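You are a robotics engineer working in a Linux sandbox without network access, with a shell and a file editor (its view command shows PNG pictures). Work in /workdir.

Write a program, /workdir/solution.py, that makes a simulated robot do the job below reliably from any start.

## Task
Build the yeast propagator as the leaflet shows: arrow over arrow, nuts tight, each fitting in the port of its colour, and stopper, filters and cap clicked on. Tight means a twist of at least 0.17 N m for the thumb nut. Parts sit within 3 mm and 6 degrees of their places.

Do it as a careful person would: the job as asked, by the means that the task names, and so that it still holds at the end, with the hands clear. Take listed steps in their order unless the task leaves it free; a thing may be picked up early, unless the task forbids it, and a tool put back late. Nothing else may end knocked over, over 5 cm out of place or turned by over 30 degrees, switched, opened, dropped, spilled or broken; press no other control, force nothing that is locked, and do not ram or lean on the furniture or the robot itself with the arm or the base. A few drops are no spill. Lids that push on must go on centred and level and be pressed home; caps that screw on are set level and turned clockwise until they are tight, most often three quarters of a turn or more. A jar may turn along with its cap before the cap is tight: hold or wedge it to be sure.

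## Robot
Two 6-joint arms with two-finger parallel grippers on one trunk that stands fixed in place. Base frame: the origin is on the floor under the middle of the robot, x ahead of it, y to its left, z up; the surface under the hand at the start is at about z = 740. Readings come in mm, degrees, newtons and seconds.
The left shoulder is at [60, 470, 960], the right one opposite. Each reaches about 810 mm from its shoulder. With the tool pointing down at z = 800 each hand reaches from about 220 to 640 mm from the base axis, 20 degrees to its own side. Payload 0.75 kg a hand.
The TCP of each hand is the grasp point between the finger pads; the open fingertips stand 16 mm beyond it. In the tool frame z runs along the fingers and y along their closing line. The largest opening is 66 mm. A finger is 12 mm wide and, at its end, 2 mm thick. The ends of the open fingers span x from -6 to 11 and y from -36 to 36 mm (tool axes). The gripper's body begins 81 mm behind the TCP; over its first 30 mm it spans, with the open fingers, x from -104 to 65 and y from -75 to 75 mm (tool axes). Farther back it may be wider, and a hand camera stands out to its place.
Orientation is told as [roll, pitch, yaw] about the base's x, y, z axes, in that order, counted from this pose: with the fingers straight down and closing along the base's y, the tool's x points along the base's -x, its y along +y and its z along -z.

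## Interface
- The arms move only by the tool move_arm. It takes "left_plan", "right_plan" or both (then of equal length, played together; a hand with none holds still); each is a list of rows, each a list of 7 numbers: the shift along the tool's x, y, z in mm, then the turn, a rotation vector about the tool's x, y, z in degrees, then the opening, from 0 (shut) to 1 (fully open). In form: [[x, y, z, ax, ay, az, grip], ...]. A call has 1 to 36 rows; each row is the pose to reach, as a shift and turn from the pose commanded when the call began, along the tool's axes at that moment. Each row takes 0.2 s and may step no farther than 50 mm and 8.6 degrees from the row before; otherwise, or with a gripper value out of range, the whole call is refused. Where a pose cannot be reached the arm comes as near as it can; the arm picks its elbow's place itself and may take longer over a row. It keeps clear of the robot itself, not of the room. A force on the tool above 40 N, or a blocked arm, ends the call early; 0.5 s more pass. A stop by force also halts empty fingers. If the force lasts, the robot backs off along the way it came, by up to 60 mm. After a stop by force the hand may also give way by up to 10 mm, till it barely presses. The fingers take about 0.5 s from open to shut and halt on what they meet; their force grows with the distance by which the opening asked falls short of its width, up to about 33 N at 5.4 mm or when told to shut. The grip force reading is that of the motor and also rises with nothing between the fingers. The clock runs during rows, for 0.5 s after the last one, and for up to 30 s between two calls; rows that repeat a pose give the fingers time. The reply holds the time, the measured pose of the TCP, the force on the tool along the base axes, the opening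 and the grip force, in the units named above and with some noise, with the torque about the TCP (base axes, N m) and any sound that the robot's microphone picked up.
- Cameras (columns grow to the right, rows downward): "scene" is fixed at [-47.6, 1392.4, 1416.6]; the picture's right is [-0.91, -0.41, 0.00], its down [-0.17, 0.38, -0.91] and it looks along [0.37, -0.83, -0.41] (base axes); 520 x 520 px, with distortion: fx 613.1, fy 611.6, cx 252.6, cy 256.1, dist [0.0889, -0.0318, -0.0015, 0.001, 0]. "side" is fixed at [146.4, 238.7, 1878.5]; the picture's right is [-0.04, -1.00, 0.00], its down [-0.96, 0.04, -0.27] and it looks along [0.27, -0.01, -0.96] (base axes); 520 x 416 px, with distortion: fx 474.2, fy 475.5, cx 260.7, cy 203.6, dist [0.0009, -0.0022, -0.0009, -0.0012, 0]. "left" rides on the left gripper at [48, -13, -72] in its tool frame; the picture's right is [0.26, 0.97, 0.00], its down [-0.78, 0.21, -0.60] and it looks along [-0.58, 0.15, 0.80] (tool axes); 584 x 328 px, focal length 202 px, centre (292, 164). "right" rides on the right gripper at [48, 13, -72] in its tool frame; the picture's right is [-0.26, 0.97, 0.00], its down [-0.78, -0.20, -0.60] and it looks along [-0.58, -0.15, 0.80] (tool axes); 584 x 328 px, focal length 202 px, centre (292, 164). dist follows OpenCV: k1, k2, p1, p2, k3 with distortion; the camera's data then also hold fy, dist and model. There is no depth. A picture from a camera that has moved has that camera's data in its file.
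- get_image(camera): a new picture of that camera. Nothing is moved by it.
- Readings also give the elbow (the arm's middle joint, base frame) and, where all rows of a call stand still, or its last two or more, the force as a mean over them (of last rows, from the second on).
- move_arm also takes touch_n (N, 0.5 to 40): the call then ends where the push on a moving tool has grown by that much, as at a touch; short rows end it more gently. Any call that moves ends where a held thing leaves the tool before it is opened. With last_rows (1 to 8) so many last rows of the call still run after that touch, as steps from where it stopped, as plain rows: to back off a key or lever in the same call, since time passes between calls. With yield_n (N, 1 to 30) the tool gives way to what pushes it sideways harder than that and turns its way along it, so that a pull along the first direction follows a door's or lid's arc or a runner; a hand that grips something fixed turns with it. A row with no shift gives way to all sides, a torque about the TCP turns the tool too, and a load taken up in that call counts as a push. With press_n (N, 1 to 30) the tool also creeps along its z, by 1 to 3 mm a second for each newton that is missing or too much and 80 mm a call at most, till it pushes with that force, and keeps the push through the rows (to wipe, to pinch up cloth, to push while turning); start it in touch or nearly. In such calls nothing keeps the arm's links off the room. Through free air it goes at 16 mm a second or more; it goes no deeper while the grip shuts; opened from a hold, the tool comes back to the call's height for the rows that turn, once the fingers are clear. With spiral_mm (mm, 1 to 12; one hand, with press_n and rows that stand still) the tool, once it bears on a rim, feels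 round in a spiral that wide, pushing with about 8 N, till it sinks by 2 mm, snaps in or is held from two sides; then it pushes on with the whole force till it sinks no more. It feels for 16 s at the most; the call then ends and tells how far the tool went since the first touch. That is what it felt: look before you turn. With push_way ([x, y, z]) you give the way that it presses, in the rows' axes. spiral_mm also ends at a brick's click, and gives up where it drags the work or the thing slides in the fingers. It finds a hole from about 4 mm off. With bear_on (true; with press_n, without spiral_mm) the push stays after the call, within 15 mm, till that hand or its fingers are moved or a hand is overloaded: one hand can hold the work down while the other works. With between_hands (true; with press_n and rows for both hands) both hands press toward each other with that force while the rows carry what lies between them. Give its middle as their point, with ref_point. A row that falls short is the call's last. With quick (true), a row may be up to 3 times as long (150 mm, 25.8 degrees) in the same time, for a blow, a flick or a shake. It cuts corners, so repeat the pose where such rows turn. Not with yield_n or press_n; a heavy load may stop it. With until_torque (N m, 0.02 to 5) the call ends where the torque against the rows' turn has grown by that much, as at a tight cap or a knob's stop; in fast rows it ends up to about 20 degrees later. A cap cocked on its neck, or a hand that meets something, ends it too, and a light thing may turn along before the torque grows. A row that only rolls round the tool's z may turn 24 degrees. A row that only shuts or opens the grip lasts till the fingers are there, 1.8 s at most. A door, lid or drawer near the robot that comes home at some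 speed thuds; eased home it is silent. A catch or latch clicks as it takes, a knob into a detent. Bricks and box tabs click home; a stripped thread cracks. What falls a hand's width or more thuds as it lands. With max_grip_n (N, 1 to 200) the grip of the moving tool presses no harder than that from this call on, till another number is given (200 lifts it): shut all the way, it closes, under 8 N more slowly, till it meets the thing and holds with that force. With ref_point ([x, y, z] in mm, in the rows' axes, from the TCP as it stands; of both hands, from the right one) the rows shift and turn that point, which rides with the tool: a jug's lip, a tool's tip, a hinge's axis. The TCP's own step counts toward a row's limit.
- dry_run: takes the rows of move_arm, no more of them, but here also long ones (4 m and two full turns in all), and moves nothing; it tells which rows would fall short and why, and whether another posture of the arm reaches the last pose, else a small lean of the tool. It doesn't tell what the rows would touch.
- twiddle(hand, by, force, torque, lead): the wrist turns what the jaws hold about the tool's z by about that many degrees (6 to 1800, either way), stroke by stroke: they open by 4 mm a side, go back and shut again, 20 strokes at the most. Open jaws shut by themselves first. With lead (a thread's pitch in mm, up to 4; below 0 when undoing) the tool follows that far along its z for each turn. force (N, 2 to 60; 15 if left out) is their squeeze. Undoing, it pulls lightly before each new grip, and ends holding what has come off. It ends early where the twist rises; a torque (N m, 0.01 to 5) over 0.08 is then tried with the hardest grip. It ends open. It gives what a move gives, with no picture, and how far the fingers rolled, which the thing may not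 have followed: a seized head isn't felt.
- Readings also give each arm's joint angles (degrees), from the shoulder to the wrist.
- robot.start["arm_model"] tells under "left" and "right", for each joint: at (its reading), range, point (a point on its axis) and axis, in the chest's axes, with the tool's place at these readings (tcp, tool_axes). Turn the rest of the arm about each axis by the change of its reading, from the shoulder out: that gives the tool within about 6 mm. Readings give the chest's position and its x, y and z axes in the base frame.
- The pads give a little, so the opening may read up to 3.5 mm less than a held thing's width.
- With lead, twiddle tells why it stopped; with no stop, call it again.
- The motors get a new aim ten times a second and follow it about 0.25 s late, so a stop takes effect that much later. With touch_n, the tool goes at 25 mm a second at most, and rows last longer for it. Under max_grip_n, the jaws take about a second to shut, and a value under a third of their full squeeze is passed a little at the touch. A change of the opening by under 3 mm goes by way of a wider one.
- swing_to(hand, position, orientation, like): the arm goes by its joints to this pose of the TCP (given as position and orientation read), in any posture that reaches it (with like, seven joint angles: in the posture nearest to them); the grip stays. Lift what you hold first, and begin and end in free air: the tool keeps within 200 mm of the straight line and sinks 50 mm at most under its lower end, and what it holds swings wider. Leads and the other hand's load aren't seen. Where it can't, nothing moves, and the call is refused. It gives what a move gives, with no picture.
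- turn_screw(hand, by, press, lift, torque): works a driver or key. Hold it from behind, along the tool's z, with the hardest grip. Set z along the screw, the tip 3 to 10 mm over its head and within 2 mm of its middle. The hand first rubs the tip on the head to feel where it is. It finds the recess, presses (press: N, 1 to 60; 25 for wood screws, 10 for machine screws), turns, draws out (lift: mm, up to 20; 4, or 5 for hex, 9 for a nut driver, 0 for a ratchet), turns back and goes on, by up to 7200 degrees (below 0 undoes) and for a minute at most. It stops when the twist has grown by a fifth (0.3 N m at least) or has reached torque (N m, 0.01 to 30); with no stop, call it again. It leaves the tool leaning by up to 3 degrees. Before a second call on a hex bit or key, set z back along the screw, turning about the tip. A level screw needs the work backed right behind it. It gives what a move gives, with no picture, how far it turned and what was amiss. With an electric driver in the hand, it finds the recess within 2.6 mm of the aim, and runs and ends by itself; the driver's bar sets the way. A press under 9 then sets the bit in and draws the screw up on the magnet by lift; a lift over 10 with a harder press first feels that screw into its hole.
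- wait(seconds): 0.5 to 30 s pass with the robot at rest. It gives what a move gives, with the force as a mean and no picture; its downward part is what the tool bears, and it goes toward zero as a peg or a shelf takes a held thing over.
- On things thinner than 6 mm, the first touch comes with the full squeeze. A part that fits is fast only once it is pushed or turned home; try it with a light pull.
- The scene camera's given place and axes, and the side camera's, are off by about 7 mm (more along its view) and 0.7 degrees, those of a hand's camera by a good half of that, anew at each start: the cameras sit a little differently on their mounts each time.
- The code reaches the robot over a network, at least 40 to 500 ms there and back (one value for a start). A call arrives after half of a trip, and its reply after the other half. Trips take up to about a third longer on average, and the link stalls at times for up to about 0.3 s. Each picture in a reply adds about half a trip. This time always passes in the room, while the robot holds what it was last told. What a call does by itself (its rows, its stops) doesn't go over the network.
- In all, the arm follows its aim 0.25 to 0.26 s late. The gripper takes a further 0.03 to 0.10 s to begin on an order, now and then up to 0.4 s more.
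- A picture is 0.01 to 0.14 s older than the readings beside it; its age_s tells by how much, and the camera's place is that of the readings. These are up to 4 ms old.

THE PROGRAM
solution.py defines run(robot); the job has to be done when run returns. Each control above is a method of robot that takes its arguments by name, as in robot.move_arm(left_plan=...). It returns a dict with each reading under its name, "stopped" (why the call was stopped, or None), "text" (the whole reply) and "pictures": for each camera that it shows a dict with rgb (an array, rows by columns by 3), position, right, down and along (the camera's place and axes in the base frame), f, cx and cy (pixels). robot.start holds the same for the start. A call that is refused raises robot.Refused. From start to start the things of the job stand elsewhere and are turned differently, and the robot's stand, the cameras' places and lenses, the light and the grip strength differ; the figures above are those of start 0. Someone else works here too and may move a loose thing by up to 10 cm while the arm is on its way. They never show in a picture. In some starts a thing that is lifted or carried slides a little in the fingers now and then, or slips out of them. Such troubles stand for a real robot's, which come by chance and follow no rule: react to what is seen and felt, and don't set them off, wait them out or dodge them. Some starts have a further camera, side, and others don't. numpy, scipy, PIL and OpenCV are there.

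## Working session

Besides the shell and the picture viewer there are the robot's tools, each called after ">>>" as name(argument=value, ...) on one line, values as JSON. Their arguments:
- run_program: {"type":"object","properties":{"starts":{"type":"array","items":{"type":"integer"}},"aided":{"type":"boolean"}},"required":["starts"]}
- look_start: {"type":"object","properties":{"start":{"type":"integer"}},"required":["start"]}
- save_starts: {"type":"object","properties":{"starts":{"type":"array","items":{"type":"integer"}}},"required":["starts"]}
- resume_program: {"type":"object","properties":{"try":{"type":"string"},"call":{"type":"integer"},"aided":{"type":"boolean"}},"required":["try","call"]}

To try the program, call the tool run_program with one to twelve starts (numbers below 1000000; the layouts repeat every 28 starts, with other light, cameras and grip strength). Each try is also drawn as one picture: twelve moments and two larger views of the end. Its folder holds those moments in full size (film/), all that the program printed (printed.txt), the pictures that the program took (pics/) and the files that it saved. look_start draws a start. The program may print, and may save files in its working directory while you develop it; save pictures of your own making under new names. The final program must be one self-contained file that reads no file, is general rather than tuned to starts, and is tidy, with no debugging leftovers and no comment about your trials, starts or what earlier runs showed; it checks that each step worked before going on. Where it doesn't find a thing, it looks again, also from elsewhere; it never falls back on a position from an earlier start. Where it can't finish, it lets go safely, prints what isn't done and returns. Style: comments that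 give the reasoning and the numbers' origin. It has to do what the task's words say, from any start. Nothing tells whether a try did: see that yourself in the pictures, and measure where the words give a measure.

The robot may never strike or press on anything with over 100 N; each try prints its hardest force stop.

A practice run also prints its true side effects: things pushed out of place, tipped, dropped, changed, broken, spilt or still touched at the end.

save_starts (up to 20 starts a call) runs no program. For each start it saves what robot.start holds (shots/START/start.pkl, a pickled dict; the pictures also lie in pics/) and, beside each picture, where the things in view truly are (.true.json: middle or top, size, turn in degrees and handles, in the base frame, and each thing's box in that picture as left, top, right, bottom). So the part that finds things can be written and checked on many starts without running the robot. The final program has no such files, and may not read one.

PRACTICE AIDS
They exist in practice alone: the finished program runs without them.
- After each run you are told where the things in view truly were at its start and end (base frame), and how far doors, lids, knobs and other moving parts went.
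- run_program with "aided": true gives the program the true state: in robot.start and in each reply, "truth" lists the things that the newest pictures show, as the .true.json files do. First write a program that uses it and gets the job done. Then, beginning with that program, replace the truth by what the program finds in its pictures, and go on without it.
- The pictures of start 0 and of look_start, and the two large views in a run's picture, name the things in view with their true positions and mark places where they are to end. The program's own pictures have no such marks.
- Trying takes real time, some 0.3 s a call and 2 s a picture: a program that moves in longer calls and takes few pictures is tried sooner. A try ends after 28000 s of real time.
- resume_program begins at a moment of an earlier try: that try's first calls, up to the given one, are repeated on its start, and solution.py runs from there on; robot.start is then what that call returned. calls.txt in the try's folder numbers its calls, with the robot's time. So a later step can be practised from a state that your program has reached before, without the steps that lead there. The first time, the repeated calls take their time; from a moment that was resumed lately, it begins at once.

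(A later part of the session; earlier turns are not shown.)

```bash
cd /workdir && cat src/g_rig.py src/i_job.py
```

```text
# ---------------------------------------------------------------------------- the table

# The rack's slots: part, shape, colour of its head, height of that colour, length under the head.
RACKED = (('acidity probe', PROBE, 'red', 123, 95), ('oxygen probe', PROBE, 'blue', 123, 95),
          ('temperature probe', PROBE, 'green', 123, 95), ('air pipe', PIPE, 'white', 119, 98),
          ('sample pipe', PIPE, 'yellow', 119, 98), ('condenser', CONDENSER, 'purple', 155, 22))
# In the order in which they are looked for: the large and plain ones first.
LOOSE = (('head plate', PLATE), ('stand', STAND), ('gasket', GASKET), ('rack', RACK), ('baffle cage', CAGE),
         ('vessel', VESSEL), ('nut 1', NUT), ('nut 2', NUT), ('nut 3', NUT), ('exhaust filter', EXHAUST_FILTER),
         ('cap', CAP), ('stopper', STOPPER), ('air filter', AIR_FILTER), ('impeller 1', IMPELLER), ('impeller 2', IMPELLER))
# Poses for the first look round: x, y, z, heading, tilt. They turn every joint, to show its offset.
SURVEY = dict(
    left=((330, 330, 1060, 0, 0), (330, 300, 1100, -30, -15), (290, 600, 1050, 10, 0), (440, 520, 1020, 0, 0),
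          (400, 420, 1010, 70, 0), (420, 330, 1020, -80, 0), (420, 280, 1020, 25, 20), (440, 180, 1030, 0, 10),
          (400, 60, 1010, -50, 15), (300, 100, 1010, -20, 0)),
    right=((300, -300, 1030, 10, 0), (430, -250, 1010, 0, 10), (520, -150, 1010, 15, 20), (420, -80, 1010, -10, 15),
           (380, -180, 1000, 100, 0), (330, 0, 1000, 70, 15), (380, -100, 1000, -40, 0), (290, -120, 1040, 20, 0),
           (320, -200, 1100, 45, -15)))
PARKED = dict(left=hand((290, 520, 1080), 10), right=hand((290, -330, 1080), 30))


class Rig:
    """Both arms and the parts on the table: finding them, and moving among them."""

    def __init__(self, robot):
        self.robot, self.world = robot, World()
        self.left, self.right = Arm(self, 'left'), Arm(self, 'right')
        self.both = self.left, self.right
        self.reply, self.clicks = robot.start, 0
        self.parts = {}
        for name, shape in LOOSE:
            self.parts[name] = Thing(self.world, name, shape, None, np.eye(4), spread())
        for slot, (name, shape, _, _, length) in enumerate(RACKED):
            self.parts[name] = Thing(self.world, name, shape, self.parts['rack'],
                                     pose((slot * SLOT_PITCH, 0, RACK_TOP - length)), spread(0.3, 0, 0.3, 0))
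        self.stand = self.parts['stand']
        self.slots = {thing: [(thing.parent, thing.local)] for thing in self.riders(self.parts['rack'])}

    def call(self, name, **arguments):
        self.reply = getattr(self.robot, name)(**arguments)
        self.clicks += any(sound in self.reply['text'] for sound in ('click', 'snap'))
        self.note()
        return self.reply

    def note(self):
        for arm in self.world.arms:
            arm.note(self.reply)

    def look(self, arms, *wary):
        """Takes pictures and learns from them. Gives the share of the first wary thing's edges
        that match."""
        views = [arm.snap() for arm in arms]
        keep(self, (views, wary))  # DEBUG
        shares = study(views, wary)
        log('look', ''.join(a.side[0] for a in arms), ' '.join(f'{t.name}:{s:.2f}' for t, s in shares.items() if t in wary or s < .4))  # DEBUG
        if self.stand in wary and len(arms) == 2 and shares.get(self.stand, 1) < ABSENT:
            self.lose(self.stand)
            raise Trouble('the stand is not where it was')
        return shares.get(wary[0], 0.0)

    def riders(self, thing):
        """All parts that sit on a thing."""
        return [r for t in self.parts.values() if t.parent is thing for r in [t] + self.riders(t)]

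    def locate(self, plan, thing, *area):
        if thing.shape is RACK:
            heads = [(slot, colour, height) for slot, (name, _, colour, height, _) in enumerate(RACKED)
                     if colour != 'white' and self.parts[name].parent is thing]      # the rack is pale too
            looks = [ring(colour, height, 0, 6, 1 / len(heads), at=(slot * SLOT_PITCH, 0)) for slot, colour, height in heads]
            looks += [ring('grey', RACK_TOP, 0, 10, 0.02, at=((slot + 0.5) * SLOT_PITCH, 0)) for slot in range(5)]
            postures = [(looks, np.eye(4))]
        elif thing.shape in COATS:
            postures = fallen(thing.shape, next(colour for name, _, colour, _, _ in RACKED if name == thing.name))
        else:
            lost = thing.pose[:3, 3].any()      # at the start all parts stand upright
            postures = tumbled(thing.shape) if lost and thing.shape in SMALL else [(LOOKS[thing.shape], np.eye(4))]
        return plan.locate(thing, postures, self.riders(thing), *area)

    def survey(self):
        """Looks all over the table, calibrates the arms and finds the parts."""
        views = []
        for arm in (self.right, self.left):
            arm.hop(arm.solve(PARKED[arm.side])[0])
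        for arm in (self.left, self.right):
            for x, y, z, heading, tilt in SURVEY[arm.side]:
                arm.move(hand((x, y, z), heading, tilt), rest=2)
                views.append(arm.snap())
            arm.move(PARKED[arm.side])
        keep(self, views)  # DEBUG
        self.calibrate(views)

    def calibrate(self, views):
        for arm in self.world.arms:
            own = [view for view in views if view.arm is arm]
            balance(arm, own)
            find_fingers(arm, own)
        agree(self.world, views)
        rough = self.world.cov.copy()
        plan = Plan(views)
        for name, _ in LOOSE:
            self.locate(plan, self.parts[name])
        # Now that all edges are paired, everything is learnt once more from all of them together.
        self.world.cov = rough
        for thing in self.world.things:
            thing.doubt(thing.play / 4)
        for view in views:
            view.recall()
            study([view])
        self.note()

    def lose(self, thing):
        """Strikes a thing off the known ones. Its pose remains as the place to search round."""
        gone = [thing] + self.riders(thing)
        self.world.things = [t for t in self.world.things if t not in gone]
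        thing.attach(None, spread())

    def scan(self, arm, poses):
        """Takes pictures from the poses, or from as far above them as it takes to keep clear."""
        views, points = [], self.obstacles(arm)
        self.park(self.other(arm))
        arm.opening = arm.opening if arm.held else OPEN
        for T in poses:
            options = (self.raised(arm, T, height) for height in np.arange(T[2, 3], 1250, 30))
            free = (T for T in options if arm.reaches(T) and self.clearance(arm, T, OPEN, points, arm.held) > 35)
            for T in itertools.islice(free, 1):
                self.travel(arm, T)
                views.append(arm.snap())
                study(views[-1:])
        return views

    def circle(self, place, back, height, tilt=0):
        """Three pictures of a place on the table, from different sides."""
        arm = self.left if place[1] > 120 else self.right
        headings = arm.azimuth(place) + np.array([-60, 0, 60])
        return self.scan(arm, [hand(place * (1, 1, 0) - polar(back, h, -height), h, tilt) for h in headings])

    def search(self, thing, seats=()):
        """Looks for a lost thing round its last place, if it had one, and then all over the table.
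        seats are the places on other things, as parent and pose, that it may have dropped into."""
        last = thing.pose[:3, 3]
        views = self.circle(last, 50, 1000) if last.any() else []
        keep(self, views)  # DEBUG
        plan = Plan(views)
        seats = [(parent, seat) for parent, seat in seats if norm((parent.pose @ seat)[:2, 3] - last[:2]) < 25]
        found = views and (any(plan.confirm(thing, *seat) for seat in seats) or self.locate(plan, thing, last))
        self.note()
        if not found:
            for arm in self.both:
                views += self.scan(arm, [hand(p[:3], *p[3:]) for p in SURVEY[arm.side]])
            keep(self, views)  # DEBUG
            found = self.locate(Plan(views), thing)
            self.note()
        if found and thing.parent is None and thing.shape in SMALL:     # only close-ups show which way up it is
            found = self.locate(Plan(views + self.circle(thing.middle, 15, 830, 10)), thing, thing.middle, 20)
            self.note()
        if not found:
            raise Trouble(f'the {thing.name} is nowhere to be seen')

    # ------------------------------------------------------------------------ keeping clear

    def other(self, arm):
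        return self.left if arm is self.right else self.right

    @staticmethod
    def hull(arm):
        """Points on an arm's gripper."""
        solids = arm.gripper(arm.pose, arm.width) + [(LENS, arm.pose)]
        return np.vstack([carry(T, shape.skin) for shape, T in solids])

    def surroundings(self, *skip):
        """Points on all known things but the given ones."""
        return np.vstack([carry(t.pose, t.shape.skin) for t in self.world.things if t not in skip])

    def obstacles(self, arm, skip=()):
        """Points on everything that the arm's gripper and load must not touch."""
        return np.vstack([self.surroundings(arm.held, *skip), self.hull(self.other(arm))])

    @staticmethod
    def clearance(arm, T, width, points, load=None):
        """The least gap between the gripper at pose T, with a load, and the points or the table."""
        solids = arm.gripper(T, width) + [(LENS, T)] + ([(load.shape, T @ load.local)] if load else [])
        least = min(50.0, *(carry(P, shape.skin)[:, 2].min() - TABLE for shape, P in solids if shape not in FINGERS.values()))
        for shape, P in solids:
            near = points[norm(points - carry(P, shape.middle), axis=1) < shape.size + least]
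            least = min(least, shape.gaps(carry(inverse(P), near)).min(initial=least))
        return least

    def travel(self, arm, goal):
        """Goes to a pose, rising on the way as far as it takes to clear everything."""
        other = self.other(arm)
        if not other.held and self.clearance(arm, goal, OPEN, self.hull(other)) < 30:
            self.park(other)
        start, points = arm.pose, self.obstacles(arm)
        gap = functools.partial(self.clearance, arm, width=max(arm.width, arm.opening), points=points, load=arm.held)
        needed = min(20, gap(start) - 2, gap(goal) - 2)
        best = None
        for height in [0, *np.arange(min(start[2, 3], goal[2, 3]) + 30, 1200, 30)]:
            up, over = (self.raised(arm, T, height) if T[2, 3] < height else T for T in (start, goal))
            if not all(arm.reaches(T) for T in (up, over) if T[2, 3] == height):
                break
            least = min(map(gap, arm.line(start, up, 25) + arm.arc(up, over, 25) + arm.line(over, goal, 25)))
            if best is None or least > best[0]:
                best = least, up, over
            if least >= needed:
                break
        least, up, over = best
        log('travel', arm.side, height, round(needed), round(least))  # DEBUG
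        if least < min(needed, 3) - 3:
            raise Trouble(f'the {arm.side} arm finds no free way')
        arm.fly(arm.line(start, up) + arm.arc(up, over) + [over] + arm.line(over, goal))
        if arm.held is None and least > 8:
            arm.unloaded = (arm.unloaded + arm.learnt) / 2

    def park(self, arm):
        if norm((arm.pose - PARKED[arm.side])[:3, 3]) > 30:
            self.travel(arm, PARKED[arm.side])

    @staticmethod
    def raised(arm, T, height):
        """The pose at another height, drawn in towards the shoulder until the arm reaches it."""
        T = placed(T, (*T[:2, 3], height))
        for _ in range(40):
            if arm.reaches(T):
                break
            T = shifted(T, polar(-5, arm.azimuth(T[:3, 3])))
        return T


# ---------------------------------------------------------------------------- the job

class Step:
    """A part's seat on another part. mouth is the height over the seat at which the two first meet.
    At early the fingers can go no deeper, and the part slides the rest. pushes are the forces tried
    to send it home, fit is how far off the middle it may enter, top the height from which it comes."""

    def __init__(self, name, onto, at, mouth, yaw=0.0, early=0.0, pushes=(), fit=0.5, clicks=False, top=None):
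        self.name, self.onto, self.seat, self.mouth = name, onto, pose(at, yaw * Z), mouth
        self.early, self.pushes, self.fit, self.clicks = early, pushes, fit, clicks
        self.drop = (top or mouth + 15) - early


# A nut slides 5.7 mm down its stud and meets the plate 6 turns (and mm) later. From there its
# twist rises by 0.01 N m a degree. The weakest grip slips at about 0.24 N m.
FREE_TURNS, SNUG, TIGHT, AMPLY_TIGHT = 5.5, 0.08, 0.17, 0.26
BODY = (Step('vessel', 'stand', 34 * Z, 11, fit=0.7, top=135),
        Step('baffle cage', 'stand', 39 * Z, 100, yaw=45, fit=1.0),
        Step('impeller 1', 'baffle cage', 12 * Z, 66, yaw=-15, early=16),
        Step('impeller 2', 'baffle cage', 40 * Z, 38, yaw=-15),
        Step('gasket', 'stand', 131 * Z, 12, early=4, fit=0.7),
        Step('head plate', 'stand', 143.8 * Z, 16.5))
NUTS = tuple(Step(f'nut {k + 1}', 'stand', stud + 154.3 * Z, 5.7, pushes=(4,)) for k, stud in enumerate(STUDS))
SLIDES, CLICKS = dict(pushes=(5, 10), fit=0.7), dict(pushes=(8, 14, 20, 28), clicks=True)
FITTINGS = (Step('stopper', 'head plate', PORTS['black'] + 3 * Z, 11, **CLICKS),
            Step('sample pipe', 'head plate', PORTS['yellow'] - 84.5 * Z, 98, **SLIDES),
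            Step('air pipe', 'head plate', PORTS['white'] - 84.5 * Z, 98, **SLIDES),
            Step('temperature probe', 'head plate', PORTS['green'] - 81.5 * Z, 95, **SLIDES),
            Step('oxygen probe', 'head plate', PORTS['blue'] - 81.5 * Z, 95, **SLIDES),
            Step('acidity probe', 'head plate', PORTS['red'] - 81.5 * Z, 95, **SLIDES),
            Step('condenser', 'head plate', 6 * Z, 22, **SLIDES),
            Step('cap', 'sample pipe', 120 * Z, 11, **CLICKS),
            Step('air filter', 'air pipe', 120 * Z, 11, **CLICKS),
            Step('exhaust filter', 'condenser', 72.4 * Z, 11, **CLICKS))
ROLLING, SWINGING = Hold(16, 9, 25, (0,), rolling=True), Hold(17, 8, 25, (20, 30))


class Job(Hands):
    """The leaflet's steps, each with its checks."""

    def __init__(self, robot):
        super().__init__(robot)
        self.done, self.passed = [], None
        self.turns = {step.name: 0.0 for step in NUTS}
        self.idle = {step.name: [] for step in NUTS}    # what the twist reads while a nut runs freely

    def relays(self, thing, lift):
        """How either hand could take a part just to pass it on: cost, tool pose, arm and hold."""
        shape, hold = thing.shape, HOLDS[thing.shape]
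        firsts = list(zip(self.both, (LEFT_FIRST[shape], CHAINS[shape][0]) if shape in CHAINS else (hold, hold)))
        if lean(thing.pose) > 30:
< truncated lines 282-293 >
...right
        hold, aside = HOLDS[thing.shape], aside or lean(thing.pose) > 30
        lift = RACK_TOP + 12 - thing.local[2, 3] if thing.parent is self.parts['rack'] else 45
        seat = self.parts[step.onto].pose @ shifted(step.seat, step.early * Z)
        if norm(thing.middle - right.pose[:3, 3]) < 330 or thing.middle[1] < 100:
            self.park(right)
        options = [] if aside else [(*self.choose(left, thing, hold, lift, seat, step.drop), left, hold, False)]
        if aside or options[0][0] > (20 if thing is self.passed else 8):
            self.park(left)
            options += [(*relay, True) for relay in self.relays(thing, lift)]
        cost, tool, arm, hold, passing = min(options, key=lambda option: option[0] + 4 * option[4])
        if cost > 30:       # the gripper would stand some millimetres inside another thing
            raise Trouble(f'neither hand gets at the {thing.name}')
        arm.passing = passing
        self.take(arm, thing, hold, tool, lift)

    def pass_on(self, arm):
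        thing = arm.held
        if thing.shape in CHAINS:
            self.hand_over(arm)
        else:
            self.set_down(arm)
        self.passed = thing

    def check_both(self, thing, parent):
        """Has both cameras measure the held part against the one that it goes onto."""
        if self.look(self.both, thing, parent, self.stand) < MATCH:
            raise Trouble(f'the {thing.name} does not show in the fingers')

    def enter(self, step, seat):
        """Brings the held part just over the mouth and dips it in. The arm stops within about half a
        millimetre, so a part may land on the rim; then it is lifted and tried a little aside."""
        def inside(depth):
            """Whether the part is in by half of depth, and not just tipped with one side on the rim."""
            off = self.offset(thing, parent, seat)
            sole = carry(off, thing.shape.skin[thing.shape.skin[:, 2] < 1])
            return max(off[2, 3], sole[:, 2].max() - 1) < step.mouth - depth / 2

        def dips(depth):
            arm.hop(arm.nearby(self.over(arm, parent, aim, step.mouth - depth)))
            log('PECK' if depth < 5 else 'DIP', thing.name, touches, (thing.pose - parent.pose @ seat)[:2, 3], self.offset(thing, parent, seat)[2, 3] - step.mouth, 'lean', lean(self.offset(thing, parent, seat)), 'F', self.reply['left_wrist_force'][2])  # DEBUG
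            # The readings alone do not tell if it has slid up in the fingers instead.
            return inside(depth) and self.look(self.both, thing) > MATCH and inside(depth)

        arm, thing, parent = self.left, self.parts[step.name], self.parts[step.onto]
        self.travel(arm, self.over(arm, parent, seat, step.mouth + 25))
        self.watch(max(150, (parent.pose @ seat)[2, 3] + step.mouth + 10 - TABLE))
        self.check_both(thing, parent)
        for touches in range(20):
            if touches % 2 == 0:
                arm.come_down(self.over(arm, parent, seat, step.mouth + 6))
                self.check_both(thing, parent)
            aim = shifted(seat, polar(0.35 * max(touches - 1, 0) ** 0.5, 137.5 * touches))     # an even spiral
            arm.settle(self.over(arm, parent, aim, step.mouth + 2.5), step.fit, 1.5)
            if dips(4) and (step.mouth - step.early < 30 or dips(14)):
                return
        raise Trouble(f'the {thing.name} does not enter')

    def insert(self, step):
        """Lowers the held part onto its seat, presses it home and lets go."""
        arm, thing, parent = self.left, self.parts[step.name], self.parts[step.onto]
        seat = self.turned_seat(arm, parent, [shifted(step.seat, step.early * Z)], step.drop)
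        seat, clicks = shifted(seat, -step.early * Z), self.clicks
        self.enter(step, seat)
        if step.pushes:
            arm.move(self.over(arm, parent, seat, -2), 8, learn=False)
        else:       # a loose part goes down in hops that correct each other, so as to end in the middle
            start, end = self.offset(thing, parent, seat)[2, 3], step.early or -1.5
            for height in np.linspace(start, end, 2 + int((start - end) / 20))[1:]:
                arm.hop(arm.nearby(self.over(arm, parent, seat, height)), 0.5)
        for _ in range(4 * (thing.shape is VESSEL)):    # its play adds to that of all that sits in it
            self.report(thing, parent, seat)  # DEBUG
            off = self.offset(thing, parent, seat)[:3, 3]
            if norm(off[:2]) > 0.7:
                arm.come_down(self.over(arm, parent, seat, off[2] - 0.5))
        self.report(thing, parent, seat)  # DEBUG
        for force in step.pushes:
            home = self.clicks > clicks if step.clicks else self.offset(thing, parent, seat)[2, 3] < 2
            if home and thing.shape is not NUT:
                break
            arm.press(force, thing.pose[:3, 3])
            self.report(thing, parent, seat)  # DEBUG
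        self.let_go(arm, parent, 40)
        self.check_seat(thing, parent, seat)
        if step.clicks and self.clicks == clicks:
            raise Trouble(f'the {thing.name} has not clicked')
        self.done.append(step.name)

    def check_seat(self, thing, parent, seat):
        """Looks whether a part that has been let go sits in its place, from farther off if need be."""
        for play in (spread(2, 3, 2, 5), spread(6, 8, 3, 15), spread(6, 8, 3, 15)):
            thing.attach(parent, spread(0.5, 2, 1, 1.5), parent.pose @ seat)
            thing.play = play
            share = self.look(self.both, thing)
            self.report(thing, parent, seat)  # DEBUG
            off, thing.play = self.offset(thing, parent, seat), spread(1, 0, 1, 1)
            if share > MATCH and norm(off[:3, 3]) < 3 and lean(off) < 4:
                return
            self.left.move(self.raised(self.left, self.left.pose, self.left.pose[2, 3] + 20))
        if share < MATCH:
            self.lose(thing)
        raise Trouble(f'the {thing.name} does not sit in its place')

    def mount(self, step, aside=False):
        """Gets a part onto its seat, or only aside to a free spot, from wherever it is now."""
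        thing, parent = self.parts[step.name], self.parts[step.onto]
        for _ in range(10):
            lost = [t for t in (self.stand, thing.parent, thing) if isinstance(t, Thing) and t not in self.world.things]
            if step.name in self.done or aside and thing is self.passed:
                return
            if thing in lost[:1]:
                self.search(thing, [(parent, step.seat)] + self.slots.get(thing, []))
                if thing.parent is parent and not step.clicks and abs(self.offset(thing, parent, step.seat)[2, 3]) < 3:
                    self.done.append(step.name)
            elif lost:
                self.search(lost[0])
            elif thing is self.right.held:
                self.pass_on(self.right)
            elif thing is self.left.held and self.left.passing:
                self.pass_on(self.left)
            elif thing is self.left.held:
                self.insert(step)
            else:
                self.fetch(step, aside)
            keep(self, step.name)  # DEBUG
        raise Trouble(f'the {thing.name} does not get to the left hand')

    def boxed_in(self):
        """Plays the job through in the mind, to see which small parts the rest would bar the way to."""
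        if self.done: return []  # DEBUG
        state, steps = self.world.state(), []
        for step in BODY + NUTS + FITTINGS:
            thing, parent = self.parts[step.name], self.parts[step.onto]
            if thing.parent is None and thing.shape.size < 40 and min(way[0] for way in self.relays(thing, 45)) > 9:
                steps.append(step)
            thing.attach(parent, spread(), parent.pose @ step.seat)
        self.world.restore(state)
        return steps

    # ------------------------------------------------------------------------ the nuts

    def stroke(self, nut):
        """Tool poses, 5 degrees apart, of the widest clockwise stroke round a nut."""
        arm, points, runs = self.left, self.obstacles(self.left, skip=[nut]), []
        upright = placed(nut.parent.pose, nut.pose[:3, 3])
        middle = arm.azimuth(nut.middle) - turn_of(upright)[2]
        for hold, span in ((ROLLING, 150), (SWINGING, 80)):
            for tilt in hold.tilts:
                tools = [upright @ hold.tool(middle - k, tilt) for k in range(-span, span + 1, 5)]
                runs += [list(run) for fits, run in itertools.groupby(
                    tools, lambda T: arm.reaches(T, 18) and self.clearance(arm, T, hold.opening, points) > 3) if fits]
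        if max(map(len, runs), default=0) < 8:
            raise Trouble(f'the hand has no room to turn {nut.name}')
        return max(runs, key=len)

    def reach_nut(self, nut):
        """Brings the open fingers round a nut, to the start of a stroke. Gives the stroke."""
        arm = self.left
        arm.opening = SWINGING.opening
        self.travel(arm, shifted(self.stroke(nut)[0], 25 * Z))
        if self.look([arm], nut, self.stand) < MATCH:
            raise Trouble(f'{nut.name} does not show on its stud')
        self.report(nut, self.stand, placed(nut.local, (*nut.local[:2, 3], 149)))  # DEBUG
        tools = self.stroke(nut)
        arm.settle(tools[0], 1.0, 1.5)
        return tools

    def turn(self, path):
        """Turns the gripped nut along a path of the tool. Gives the twist that the wrist reads."""
        arm = self.left
        torque = arm.follow(path, learn=False, rest=2, quick=True)['left_wrist_torque']
        # Only the part about the tool's own axis is free of the large joints' friction.
        return np.dot(torque, arm.pose[:3, 2]) / arm.pose[2, 2]

    def run_down(self, step):
        """Spins a nut down its stud until it is half a turn short of the plate."""
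        arm, nut = self.left, self.parts[step.name]
        self.park(self.right)
        tools, height = self.reach_nut(nut), nut.local[2, 3]
        skip = 4 if len(tools) > 40 else 3
        log('stroke', nut.name, len(tools) * 5, lean(tools[0]))  # DEBUG
        while (count := min(len(tools) - 1, round((FREE_TURNS - self.turns[nut.name]) * 72))) > 0:
            picks = np.linspace(0, count, count // skip + 2).round().astype(int)
            sunk = height - nut.local[2, 3]
            arm.grip(0)
            self.turns[nut.name] += count / 72
            nut.local = shifted(nut.local, -count / 72 * Z)
            # The hand aims 1.5 mm low, since the thread only takes under a light push.
            self.idle[nut.name].append(self.turn([shifted(tools[k], -(sunk + k / 72 + 1.5) * Z) for k in picks[1:]]))
            arm.grip(SWINGING.opening, rest=2)
            if count == len(tools) - 1:
                arm.follow([shifted(tools[k], -(sunk + count / 72) * Z) for k in picks[-2::-1]], learn=False, quick=True)
        log('idle', np.array(self.idle[nut.name]))  # DEBUG
        arm.move(shifted(arm.pose, 25 * Z), 15)

    def tighten(self, step, wanted):
        """Turns a nut, a little at a time, until it resists with the wanted twist or the fingers keep
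        slipping beyond the twist that counts as tight. Gives the angle that this took."""
        arm, nut = self.left, self.parts[step.name]
        tools, idle = self.reach_nut(nut), np.median(self.idle[nut.name])
        twists, pace = [], 3 if wanted < TIGHT else 2
        while True:
            arm.grip(0, rest=4)
            start = arm.pose - tools[0]
            for k in range(pace, len(tools), pace):
                twists.append(self.turn([tools[k]]) - idle)
                # A stroke's first reading is spoilt by the joints' friction, which has just changed sides.
                held = k > pace and (twists[-1] > wanted or sum(twist > TIGHT for twist in twists[-8:]) >= 4)
                # Slipping fingers roll along the nut, and would drag the stand with them.
                if held or norm((arm.pose - tools[k] - start)[:2, 3]) > 3.5:
                    break
            arm.grip(SWINGING.opening, rest=2)
            if held or len(twists) * pace * 5 > 2500:
                break
            arm.follow(tools[k::-3] + tools[:1], learn=False, quick=True)
        log('TIGHTEN', nut.name, wanted, np.round(100 * np.array(twists)).astype(int))  # DEBUG
        arm.move(shifted(arm.pose, 25 * Z), 15)
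        if not held:
            raise Trouble(f'{nut.name} does not get tight')
        return len(twists) * pace * 5

    def fasten(self):
        """Puts the nuts on and tightens them by turns, since one alone would lever the plate up."""
        for step in NUTS:
            self.persist(self.mount, step)
            if self.turns[step.name] < FREE_TURNS - 0.01:
                self.persist(self.run_down, step)
                keep(self, 'run down')  # DEBUG
        for wanted in (SNUG, AMPLY_TIGHT):
            for step in NUTS:
                self.persist(self.tighten, step, wanted)
        # One nut may take the load off another, so it goes round until none of them gives any more.
        for _ in range(3):
            if max([self.persist(self.tighten, step, AMPLY_TIGHT) for step in NUTS]) <= 70:
                self.done.append('tightening')
                keep(self, 'tight')  # DEBUG
                return
        raise Trouble('the nuts do not stay tight')

    def build(self):
        for name, _ in LOOSE:
            if name not in self.done and self.parts[name] not in self.world.things:
                self.persist(self.search, self.parts[name])
        for step in self.boxed_in():
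            self.persist(self.mount, step, True)
        for step in BODY:
            self.persist(self.mount, step)
        hidden = [self.parts[step.name] for step in BODY[1:4]]      # under the plate from now on
        self.world.things = [t for t in self.world.things if t not in hidden]
        if 'tightening' not in self.done:
            self.fasten()
        for step in FITTINGS:
            self.persist(self.mount, step)
        self.park(self.right)
        self.park(self.left)

    def give_up(self, trouble):
        """Puts down what the hands hold, takes them out of the way and tells what is left to do."""
        for arm, action in itertools.product(self.both, (self.set_down, self.lower, self.park)):
            try:
                if arm.held or action == self.park:
                    self.persist(action, arm)
            except (Trouble, self.robot.Refused) as further:
                print(f'While clearing up: {further}')
        steps = [step.name for step in BODY + NUTS] + ['tightening'] + [step.name for step in FITTINGS]
        print(f'Stopped, since {trouble}. Not done:', ', '.join(name for name in steps if name not in self.done))


def run(robot):
    job = Job(robot)
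    try:
        job.persist(job.survey)
        keep(job, 'survey')  # DEBUG
        job.build()
        print('The propagator is built.')
    except (Trouble, robot.Refused) as trouble:
        job.give_up(trouble)
```

```bash
cd /workdir && cat src/a_geometry.py src/b_shapes.py src/d_eye.py
```

```text
"""Builds the yeast propagator of the leaflet with two soft arms and their hand cameras.

The arms' readings are off by several degrees, while the fits leave half a millimetre. So the
program first calibrates each arm against the parts themselves, and then keeps one estimate of
arms and parts that every further picture refines. Lengths are in mm, angles in degrees.
"""
import contextlib
import copy
import functools
import itertools

import cv2
import numpy as np
from scipy.optimize import nnls
from scipy.spatial import ConvexHull
from scipy.spatial.transform import Rotation

TABLE = 740.0
RAD = np.pi / 180
X, Y, Z = np.eye(3)
norm = np.linalg.norm
DBG = []  # DEBUG
log = keep = lambda *a: None  # DEBUG


class Trouble(Exception):
    """A step did not work out; the text tells how."""


# ---------------------------------------------------------------------------- poses

def pose(at=(0, 0, 0), turn=(0, 0, 0)):
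    """A 4 x 4 pose from a place and a rotation vector."""
    T = np.eye(4)
    T[:3, :3] = cv2.Rodrigues(np.asarray(turn, float) * RAD)[0]
    T[:3, 3] = at
    return T


def spin(axis, angle):
    return pose(turn=axis * angle)


def inverse(T):
    out = np.eye(4)
    out[:3, :3] = T[:3, :3].T
    out[:3, 3] = -T[:3, 3] @ T[:3, :3]
    return out


def carry(T, points):
    return np.asarray(points, float) @ T[:3, :3].T + T[:3, 3]


def turn_of(T):
    return Rotation.from_matrix(T[:3, :3]).as_rotvec(degrees=True)


def placed(T, at):
    out = T.copy()
    out[:3, 3] = at
    return out


def shifted(T, by):
    return placed(T, T[:3, 3] + by)


def bearing(v):
    return np.arctan2(v[1], v[0]) / RAD


def polar(radius, angle, z=0.0):
    angle = np.asarray(angle, float) * RAD
    return np.stack(np.broadcast_arrays(radius * np.cos(angle), radius * np.sin(angle), z), -1)


def wrap(angle, period=360):
    return (angle + period / 2) % period - period / 2


def lean(T):
    """Angle between a pose's z axis and the vertical."""
    return np.arccos(np.clip(T[2, 2], -1, 1)) / RAD


# ---------------------------------------------------------------------------- kinematics

DOWN = spin(Y, 180)                    # the tool's orientation that reads [0, 0, 0]
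UPPER_ARM = np.array([59.55, 0, 300])  # link lengths, from the joints' places in arm_model
FOREARM = 300.0
HAND = 199.8
LOWEST = np.array([-170, -101, 5, -170, -101, -168.])    # the joints' ranges, less a margin
HIGHEST = np.array([170, 67.5, 175, 170, 122, 168.])
MOUNT = (165, 890)      # x and z up to which the robot keeps the gripper off its own slab


def hand(at, heading, tilt=0.0):
    """A tool pose with a level closing line. The fingers lean by tilt towards the heading."""
    return pose(at, Z * heading) @ spin(Y, -tilt) @ DOWN


def heading_of(T):
    return wrap(bearing(T[:3, 1]) - 90)


def forward(q):
    """Tool pose, joint axes and points on them for joint angles q, seen from the shoulder."""
    T, axes, points = np.eye(4), [], []
    links = (0 * Z, UPPER_ARM, FOREARM * Z, 0 * Z, 0 * Z, 0 * Z)
    for axis, angle, link in zip((Z, Y, Y, Z, Y, Z), q, (0 * Z,) + links):
        T = T @ pose(link, axis * angle)
        axes.append(T[:3, :3] @ axis)
        points.append(T[:3, 3])
    return T @ pose(HAND * Z), np.array(axes), np.array(points)


def backward(T, roll=0.0):
    """Joint angles for a tool pose seen from the shoulder, and the reach that is left over. Of the
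    wrist's two postures it takes the one whose forearm roll is nearer to roll."""
    wrist = T[:3, 3] - HAND * T[:3, 2]
    upper, far = norm(UPPER_ARM), norm(wrist)
    crook = np.arctan2(UPPER_ARM[0], UPPER_ARM[2])
    bend = np.arccos(np.clip((far ** 2 - upper ** 2 - FOREARM ** 2) / (2 * upper * FOREARM), -1, 1))
    shoulder = (np.arctan2(norm(wrist[:2]), wrist[2]) - crook
                - np.arctan2(FOREARM * np.sin(bend), upper + FOREARM * np.cos(bend)))
    q = [bearing(wrist), shoulder / RAD, (bend + crook) / RAD]
    rest = inverse(spin(Z, q[0]) @ spin(Y, q[1] + q[2])) @ T
    side = 1 if rest[:3, 2] @ polar(1, roll) >= 0 else -1
    q += [bearing(side * rest[:2, 2]), side * lean(rest), bearing(side * rest[2, :2] * (-1, 1))]
    return np.array(q), upper + FOREARM - far


# ---------------------------------------------------------------------------- shapes

def tube(radius, low, high, edges='', bore=0.0, at=(0, 0)):
    """An upright tube. Edges that show in pictures: top, bottom, inner top, inner foot, sides."""
    return (at[0], at[1], bore, radius, low, high), edges


def block(low, high, turn=0.0):
    return carry(spin(Z, turn), list(itertools.product(*zip(low, high))))


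def around(make, count):
    """What make(angle) gives, for count equal angles."""
    return [item for k in range(count) for item in make(360 * k / count)]


def arrow(z):
    corners = [(-90.3, 0, z), (-75.3, 9, z), (-75.3, -9, z)]
    return list(itertools.combinations(corners, 2))


class Shape:
    """Tubes and convex blocks that hide what lies behind them, and edges to fit to pictures."""
    GAP = 0.75      # spacing of the points on the edges

    def __init__(self, tubes=(), blocks=(), lines=(), clear=False):
        self.tubes = np.array([t for t, _ in tubes], float).reshape(-1, 6)
        self.planes = [np.unique(ConvexHull(b).equations.round(5), axis=0) for b in blocks]
        self.clear = clear
        rows = []       # point, tangent, count along the edge, signed radius on a side, edge number
        for (x, y, bore, radius, low, high), edges in tubes:
            centre = np.array([x, y, 0])
            for mark, r, z in (('t', radius, high), ('b', radius, low), ('i', bore, high), ('f', bore, low)):
                if mark in edges:
                    a = np.linspace(0, 360, int(2 * np.pi * r / self.GAP), endpoint=False)
                    self._edge(rows, centre + polar(r, a, z), polar(1, a + 90))
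            for r in (radius, -radius) if 's' in edges else ():
                self._edge(rows, self._between(centre + low * Z, centre + high * Z), Z, r)
        for a, b in np.array(lines, float).reshape(-1, 2, 3):
            self._edge(rows, self._between(a, b), (b - a) / norm(b - a))
        self.edges = np.vstack(rows) if rows else np.zeros((0, 9))
        skin = [np.array([x, y, 0]) + polar(radius, np.linspace(0, 360, 8 + int(radius * 1.3)), z)
                for x, y, _, radius, low, high in self.tubes
                for z in np.linspace(low, high, 2 + int((high - low) / 8))]
        for b in blocks:
            hull = ConvexHull(b)
            skin += [np.linspace(b[i], b[j], 2 + int(norm(b[i] - b[j]) / 6))
                     for face in hull.simplices for i, j in itertools.combinations(face, 2)]
        self.skin = np.unique(np.vstack(skin + [self.edges[::8, :3]]).round(1), axis=0)
        self.middle = (self.skin.min(0) + self.skin.max(0)) / 2
        self.size = norm(self.skin - self.middle, axis=1).max()

    def _between(self, a, b):
        """Points along a straight edge, short of its corners."""
        step = (b - a) / norm(b - a)
        return a + np.arange(1, norm(b - a) - 0.99, self.GAP)[:, None] * step

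    @staticmethod
    def _edge(rows, points, tangent, side=0.0):
        part = np.zeros((len(points), 9))
        part[:, :3], part[:, 3:6], part[:, 6] = points, tangent, np.arange(len(points))
        part[:, 7:] = side, len(rows)
        rows.append(part)

    def outline(self, eye, gap):
        """Edge points about gap apart, as seen from eye, with their tangents and edge numbers."""
        rows = self.edges[self.edges[:, 6] % max(1, round(gap / self.GAP)) == 0]
        away = eye[:2] - rows[:, :2]
        far = norm(away, axis=1) + 1e-9
        angle = np.arctan2(away[:, 1], away[:, 0]) + np.arccos(np.clip(rows[:, 7] / far, -1, 1))
        points = rows[:, :3] + polar(rows[:, 7], angle / RAD)
        keep = far > 1.5 * abs(rows[:, 7])
        return points[keep], rows[keep, 3:6], rows[keep, 8]

    def hides(self, eye, points, margin):
        """Which points lie behind the shape, grown by margin, as seen from eye."""
        rays = points - eye
        hidden = np.zeros(len(points), bool)
        if len(self.tubes):
            x, y, bore, radius, low, high = self.tubes[:1 if self.clear else None].T
            rise = rays[:, 2:] + 1e-9
            ends = np.clip([(low - margin - eye[2]) / rise, (high + margin - eye[2]) / rise], 0, 1)
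            first, last = ends.min(0), ends.max(0)
            x, y = eye[0] - x, eye[1] - y
            a = (rays[:, :2] ** 2).sum(1, keepdims=True) + 1e-9
            b = rays[:, :1] * x + rays[:, 1:2] * y
            nearest, at_first, at_last = (a * t * t + 2 * b * t + x * x + y * y
                                          for t in (np.clip(-b / a, first, last), first, last))
            in_bore = (bore > 0) & (np.maximum(at_first, at_last) < (bore - margin) ** 2)
            hidden |= ((last > first) & (nearest < (radius + margin) ** 2) & ~in_bore).any(1)
        for planes in self.planes:
            rate = rays @ planes[:, :3].T + 1e-12
            cross = (margin - planes[:, :3] @ eye - planes[:, 3]) / rate
            hidden |= (np.where(rate < 0, cross, 0).max(1).clip(0)
                       < np.where(rate > 0, cross, 1).min(1).clip(None, 1))
        return hidden

    def gaps(self, points):
        """Distances of points from the shape, too small rather than too large."""
        gaps = [(points @ p[:, :3].T + p[:, 3]).max(1) for p in self.planes]
        for x, y, bore, radius, low, high in self.tubes:
            r, z = norm(points[:, :2] - (x, y), axis=1), points[:, 2]
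            gaps.append(np.max([r - radius, bore - r, z - high, low - z], axis=0))
        return np.min(gaps, axis=0)


# All sizes are measured in close-ups. Each part's origin is the middle of its lowest face; the x
# axes of stand and head plate point away from their arrows.
STUDS = polar(83.1, [0, 125, -125])
PORTS = {colour: polar(43.1, angle) for colour, angle in dict(
    red=30, white=90, black=150, yellow=-150, green=-90, blue=-30).items()}
SLOT_PITCH = 46.0
RACK_TOP = 108.0

STAND = Shape([tube(100, 0, 32, 'tb'), tube(96, 32, 34), tube(72, 35.5, 45, 'tbf', bore=65.6)]
              + [tube(5, 36, 139.5, 's', at=s) for s in STUDS]
              + [tube(2.9, 139.5, 160, 's', at=s) for s in STUDS], lines=arrow(35.7))
VESSEL = Shape([tube(65, 0, 5, 'b'), tube(65, 5, 100, 'fs', bore=62), tube(69, 100, 105, 'i', bore=62)], clear=True)
CAGE = Shape([tube(60, 0, 4, 'ti', bore=52), tube(7.5, 0, 12), tube(4, 12, 76, 's')],
             around(lambda a: [block((52, -1, 4), (60, 1, 85), a)], 4),
             around(lambda a: [carry(spin(Z, a), [(9, y, 4), (51, y, 4)]) for y in (-3.7, 3.7)]
                    + [carry(spin(Z, a), [(60, 0, 10), (60, 0, 85)])], 4))
IMPELLER = Shape([tube(9, 0, 28, 'ti', bore=4.5)], around(lambda a: [block((9, -1, 0), (25.7, 1, 12), a)], 6),
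                 around(lambda a: [carry(spin(Z, a), [(10, y, 12), (25.7, y, 12)]) for y in (-1, 1)]
                        + [carry(spin(Z, a), [(25.7, 0, 4), (25.7, 0, 12)])], 6))
GASKET = Shape([tube(61.5, 0, 8, 'f', bore=57), tube(69, 8, 12, 'ti', bore=57)])
PLATE = Shape([tube(96, 0, 6.2, 'tb'), tube(14, 6.2, 28, 'ts', bore=8.2)]
              + [tube(11.4, 6.2, 14, 'tb', bore=6, at=p) for p in PORTS.values()]
              + [tube(3.5, 6, 6.2, 't', at=s) for s in STUDS], lines=arrow(6.2))
NUT = Shape([tube(7.5, 0, 10, 'sb'), tube(12.5, 10, 24.2, 'tbs')])
PROBE = Shape([tube(6, 0, 95, 's'), tube(8.9, 95, 125, 'ts'), tube(5, 125, 135, 'ts')])
PIPE = Shape([tube(3, 0, 80, 's'), tube(6, 86, 98), tube(8.9, 98, 120, 'ts'), tube(4, 120, 131, 'ts')])
CONDENSER = Shape([tube(8, 0, 22, 's'), tube(13.2, 22, 66, 's'), tube(13, 66, 72.4, 'tb'), tube(4, 72.4, 83, 'ts')])
STOPPER = Shape([tube(5.7, 0, 11, 's'), tube(8.6, 11, 25.8, 'tbs')])
EXHAUST_FILTER = Shape([tube(8.8, 0, 18, 's'), tube(19, 18, 24, 'tbs'), tube(3.5, 26, 33.3, 'ts')])
AIR_FILTER = Shape([tube(8.8, 0, 18, 's'), tube(15, 18, 24, 'tbs'), tube(3.3, 26, 33.3, 's')])
CAP = Shape([tube(8.05, 0, 18.5, 'tbs'), tube(6.9, 18.5, 19.9, 't')])
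RACK = Shape(blocks=[block((-27, -18, 96), (257, 18, RACK_TOP)), block((-27, -33, 0), (257, 33, 6))]
             + [block((x, -18, 6), (x + 5, 18, 96)) for x in (-27, 252)])
SMALL = NUT, STOPPER, CAP, EXHAUST_FILTER, AIR_FILTER
PERIODS = {PLATE: 360, CAGE: 90, IMPELLER: 60}      # the turn after which a part looks the same

# The gripper in the tool's axes. A finger is a wedge whose inner face is y = 0 at its tip.
FINGER = [np.array([(x, y, z) for xs, ys, z in (((-1.3, 8.4), (0, 2), 16), ((-22, 21), (5, 27), -46))
                    for x in xs for y in ys]), block((-24, 5, -81), (32, 42, -46))]
FINGERS = {side: Shape(blocks=[b * (1, side, 1) for b in FINGER]) for side in (1, -1)}
PALM = Shape(blocks=[block((-28, -75, -115), (32, 75, -78)), block((-30, -32, -240), (30, 32, -115)),
                     block((-111, -22, -138), (-28, 22, -90))])
LENS = Shape(blocks=[block((32, -32, -111), (68, 32, -64))])
OPEN = 65.9
# The outline of the open fingers, as the hand's own camera sees it.
FINGERTIPS = Shape(lines=[(np.array(line) + OPEN / 2 * Y) * (1, side, 1) for side in (1, -1) for line in (
    [(8.38, 1.95, 16), (14.47, 15.06, -14)], [(-1.31, 0, 16), (-11.87, 2.88, -14)], [(-1.31, 0, 16), (8.38, 0, 16)])])


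# ---------------------------------------------------------------------------- an arm's readings

class Limb:
    """Where an arm truly is: its readings, corrected by what the pictures have taught."""
    SLACK = spread(0.06, 0.06, 0.3, 0.3)    # what joint offsets and camera mount leave unexplained

    def __init__(self, world, side, start):
        self.world, self.side = world, side
        sign = 1 if side == 'left' else -1
        self.signs = np.array([-sign, 1, 0, 1, -sign, 1, -sign])    # of the seven joint readings
        self.shoulder = np.array(start['chest position']).round() + start['arm_model'][side]['point'][1]
        self.base = Frame(world, None, pose(self.shoulder), spread(0.1, 0.1, 2, 2))
        self.chain = Chain(world, self.base, (1.5, 1.5, 1.5, 4, 4, 5))
        self.tool = Frame(world, self.chain, np.eye(4), self.SLACK)
        # The camera's given place, less a small offset of its own, is a reading of the tool's pose.
        read, seen = self.reading(start), self.camera_reading(start['pictures'][side])
        self.mount = placed(inverse(read) @ seen, (48.35, -12.8 * sign, -72.4))
        self.camera_offset = (seen - read @ self.mount)[:3, 3]
        self.camera = Frame(world, self.tool, self.mount, spread(0.4, 0.4, 2.5, 6))
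        self.tips = Thing(world, 'fingertips', FINGERTIPS, self.tool, np.eye(4), spread(0.05, 0.05, 0.1, 0.2))
        self.gains = np.ones(3)
        self.note(start)
        world.arms.append(self)

    def reading(self, reply):
        T = pose(reply[self.side + '_position'])
        T[:3, :3] = Rotation.from_euler('xyz', reply[self.side + '_orientation'], degrees=True).as_matrix()
        return T @ DOWN

    @staticmethod
    def camera_reading(picture):
        u, _, v = np.linalg.svd(np.transpose([picture['right'], picture['down'], picture['along']]))
        T = pose(picture['position'])
        T[:3, :3] = u @ v
        return T

    def joints(self, reading, roll):
        return backward(shifted(reading, -self.shoulder), roll)[0]

    def note(self, reply):
        roll = reply[self.side + '_joint angles'][4] * self.signs[4]
        self.read(self.joints(self.reading(reply), roll), reply[self.side + '_grip_width'])

    def read(self, q, width):
        """Takes new readings. What was learnt about the slack fades as the joints turn."""
        keep = np.exp(-max(0, norm(q - self.chain.q) - 0.1) / 25)
        self.tool.local = pose(keep * self.tool.local[:3, 3], keep * turn_of(self.tool.local))
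        self.tool.doubt(self.SLACK * np.sqrt(1 - keep ** 2), keep)
        self.chain.read(q)
        self.width = width

    def view(self, picture):
        reading = shifted(self.camera_reading(picture), -self.camera_offset) @ inverse(self.mount)
        self.read(self.joints(reading, self.chain.q[3]), self.width)
        return View(self, picture)

    @staticmethod
    def gripper(T, width):
        """The gripper's solids at tool pose T."""
        return [(PALM, T)] + [(FINGERS[s], T @ pose(s * width / 2 * Y)) for s in FINGERS]
```

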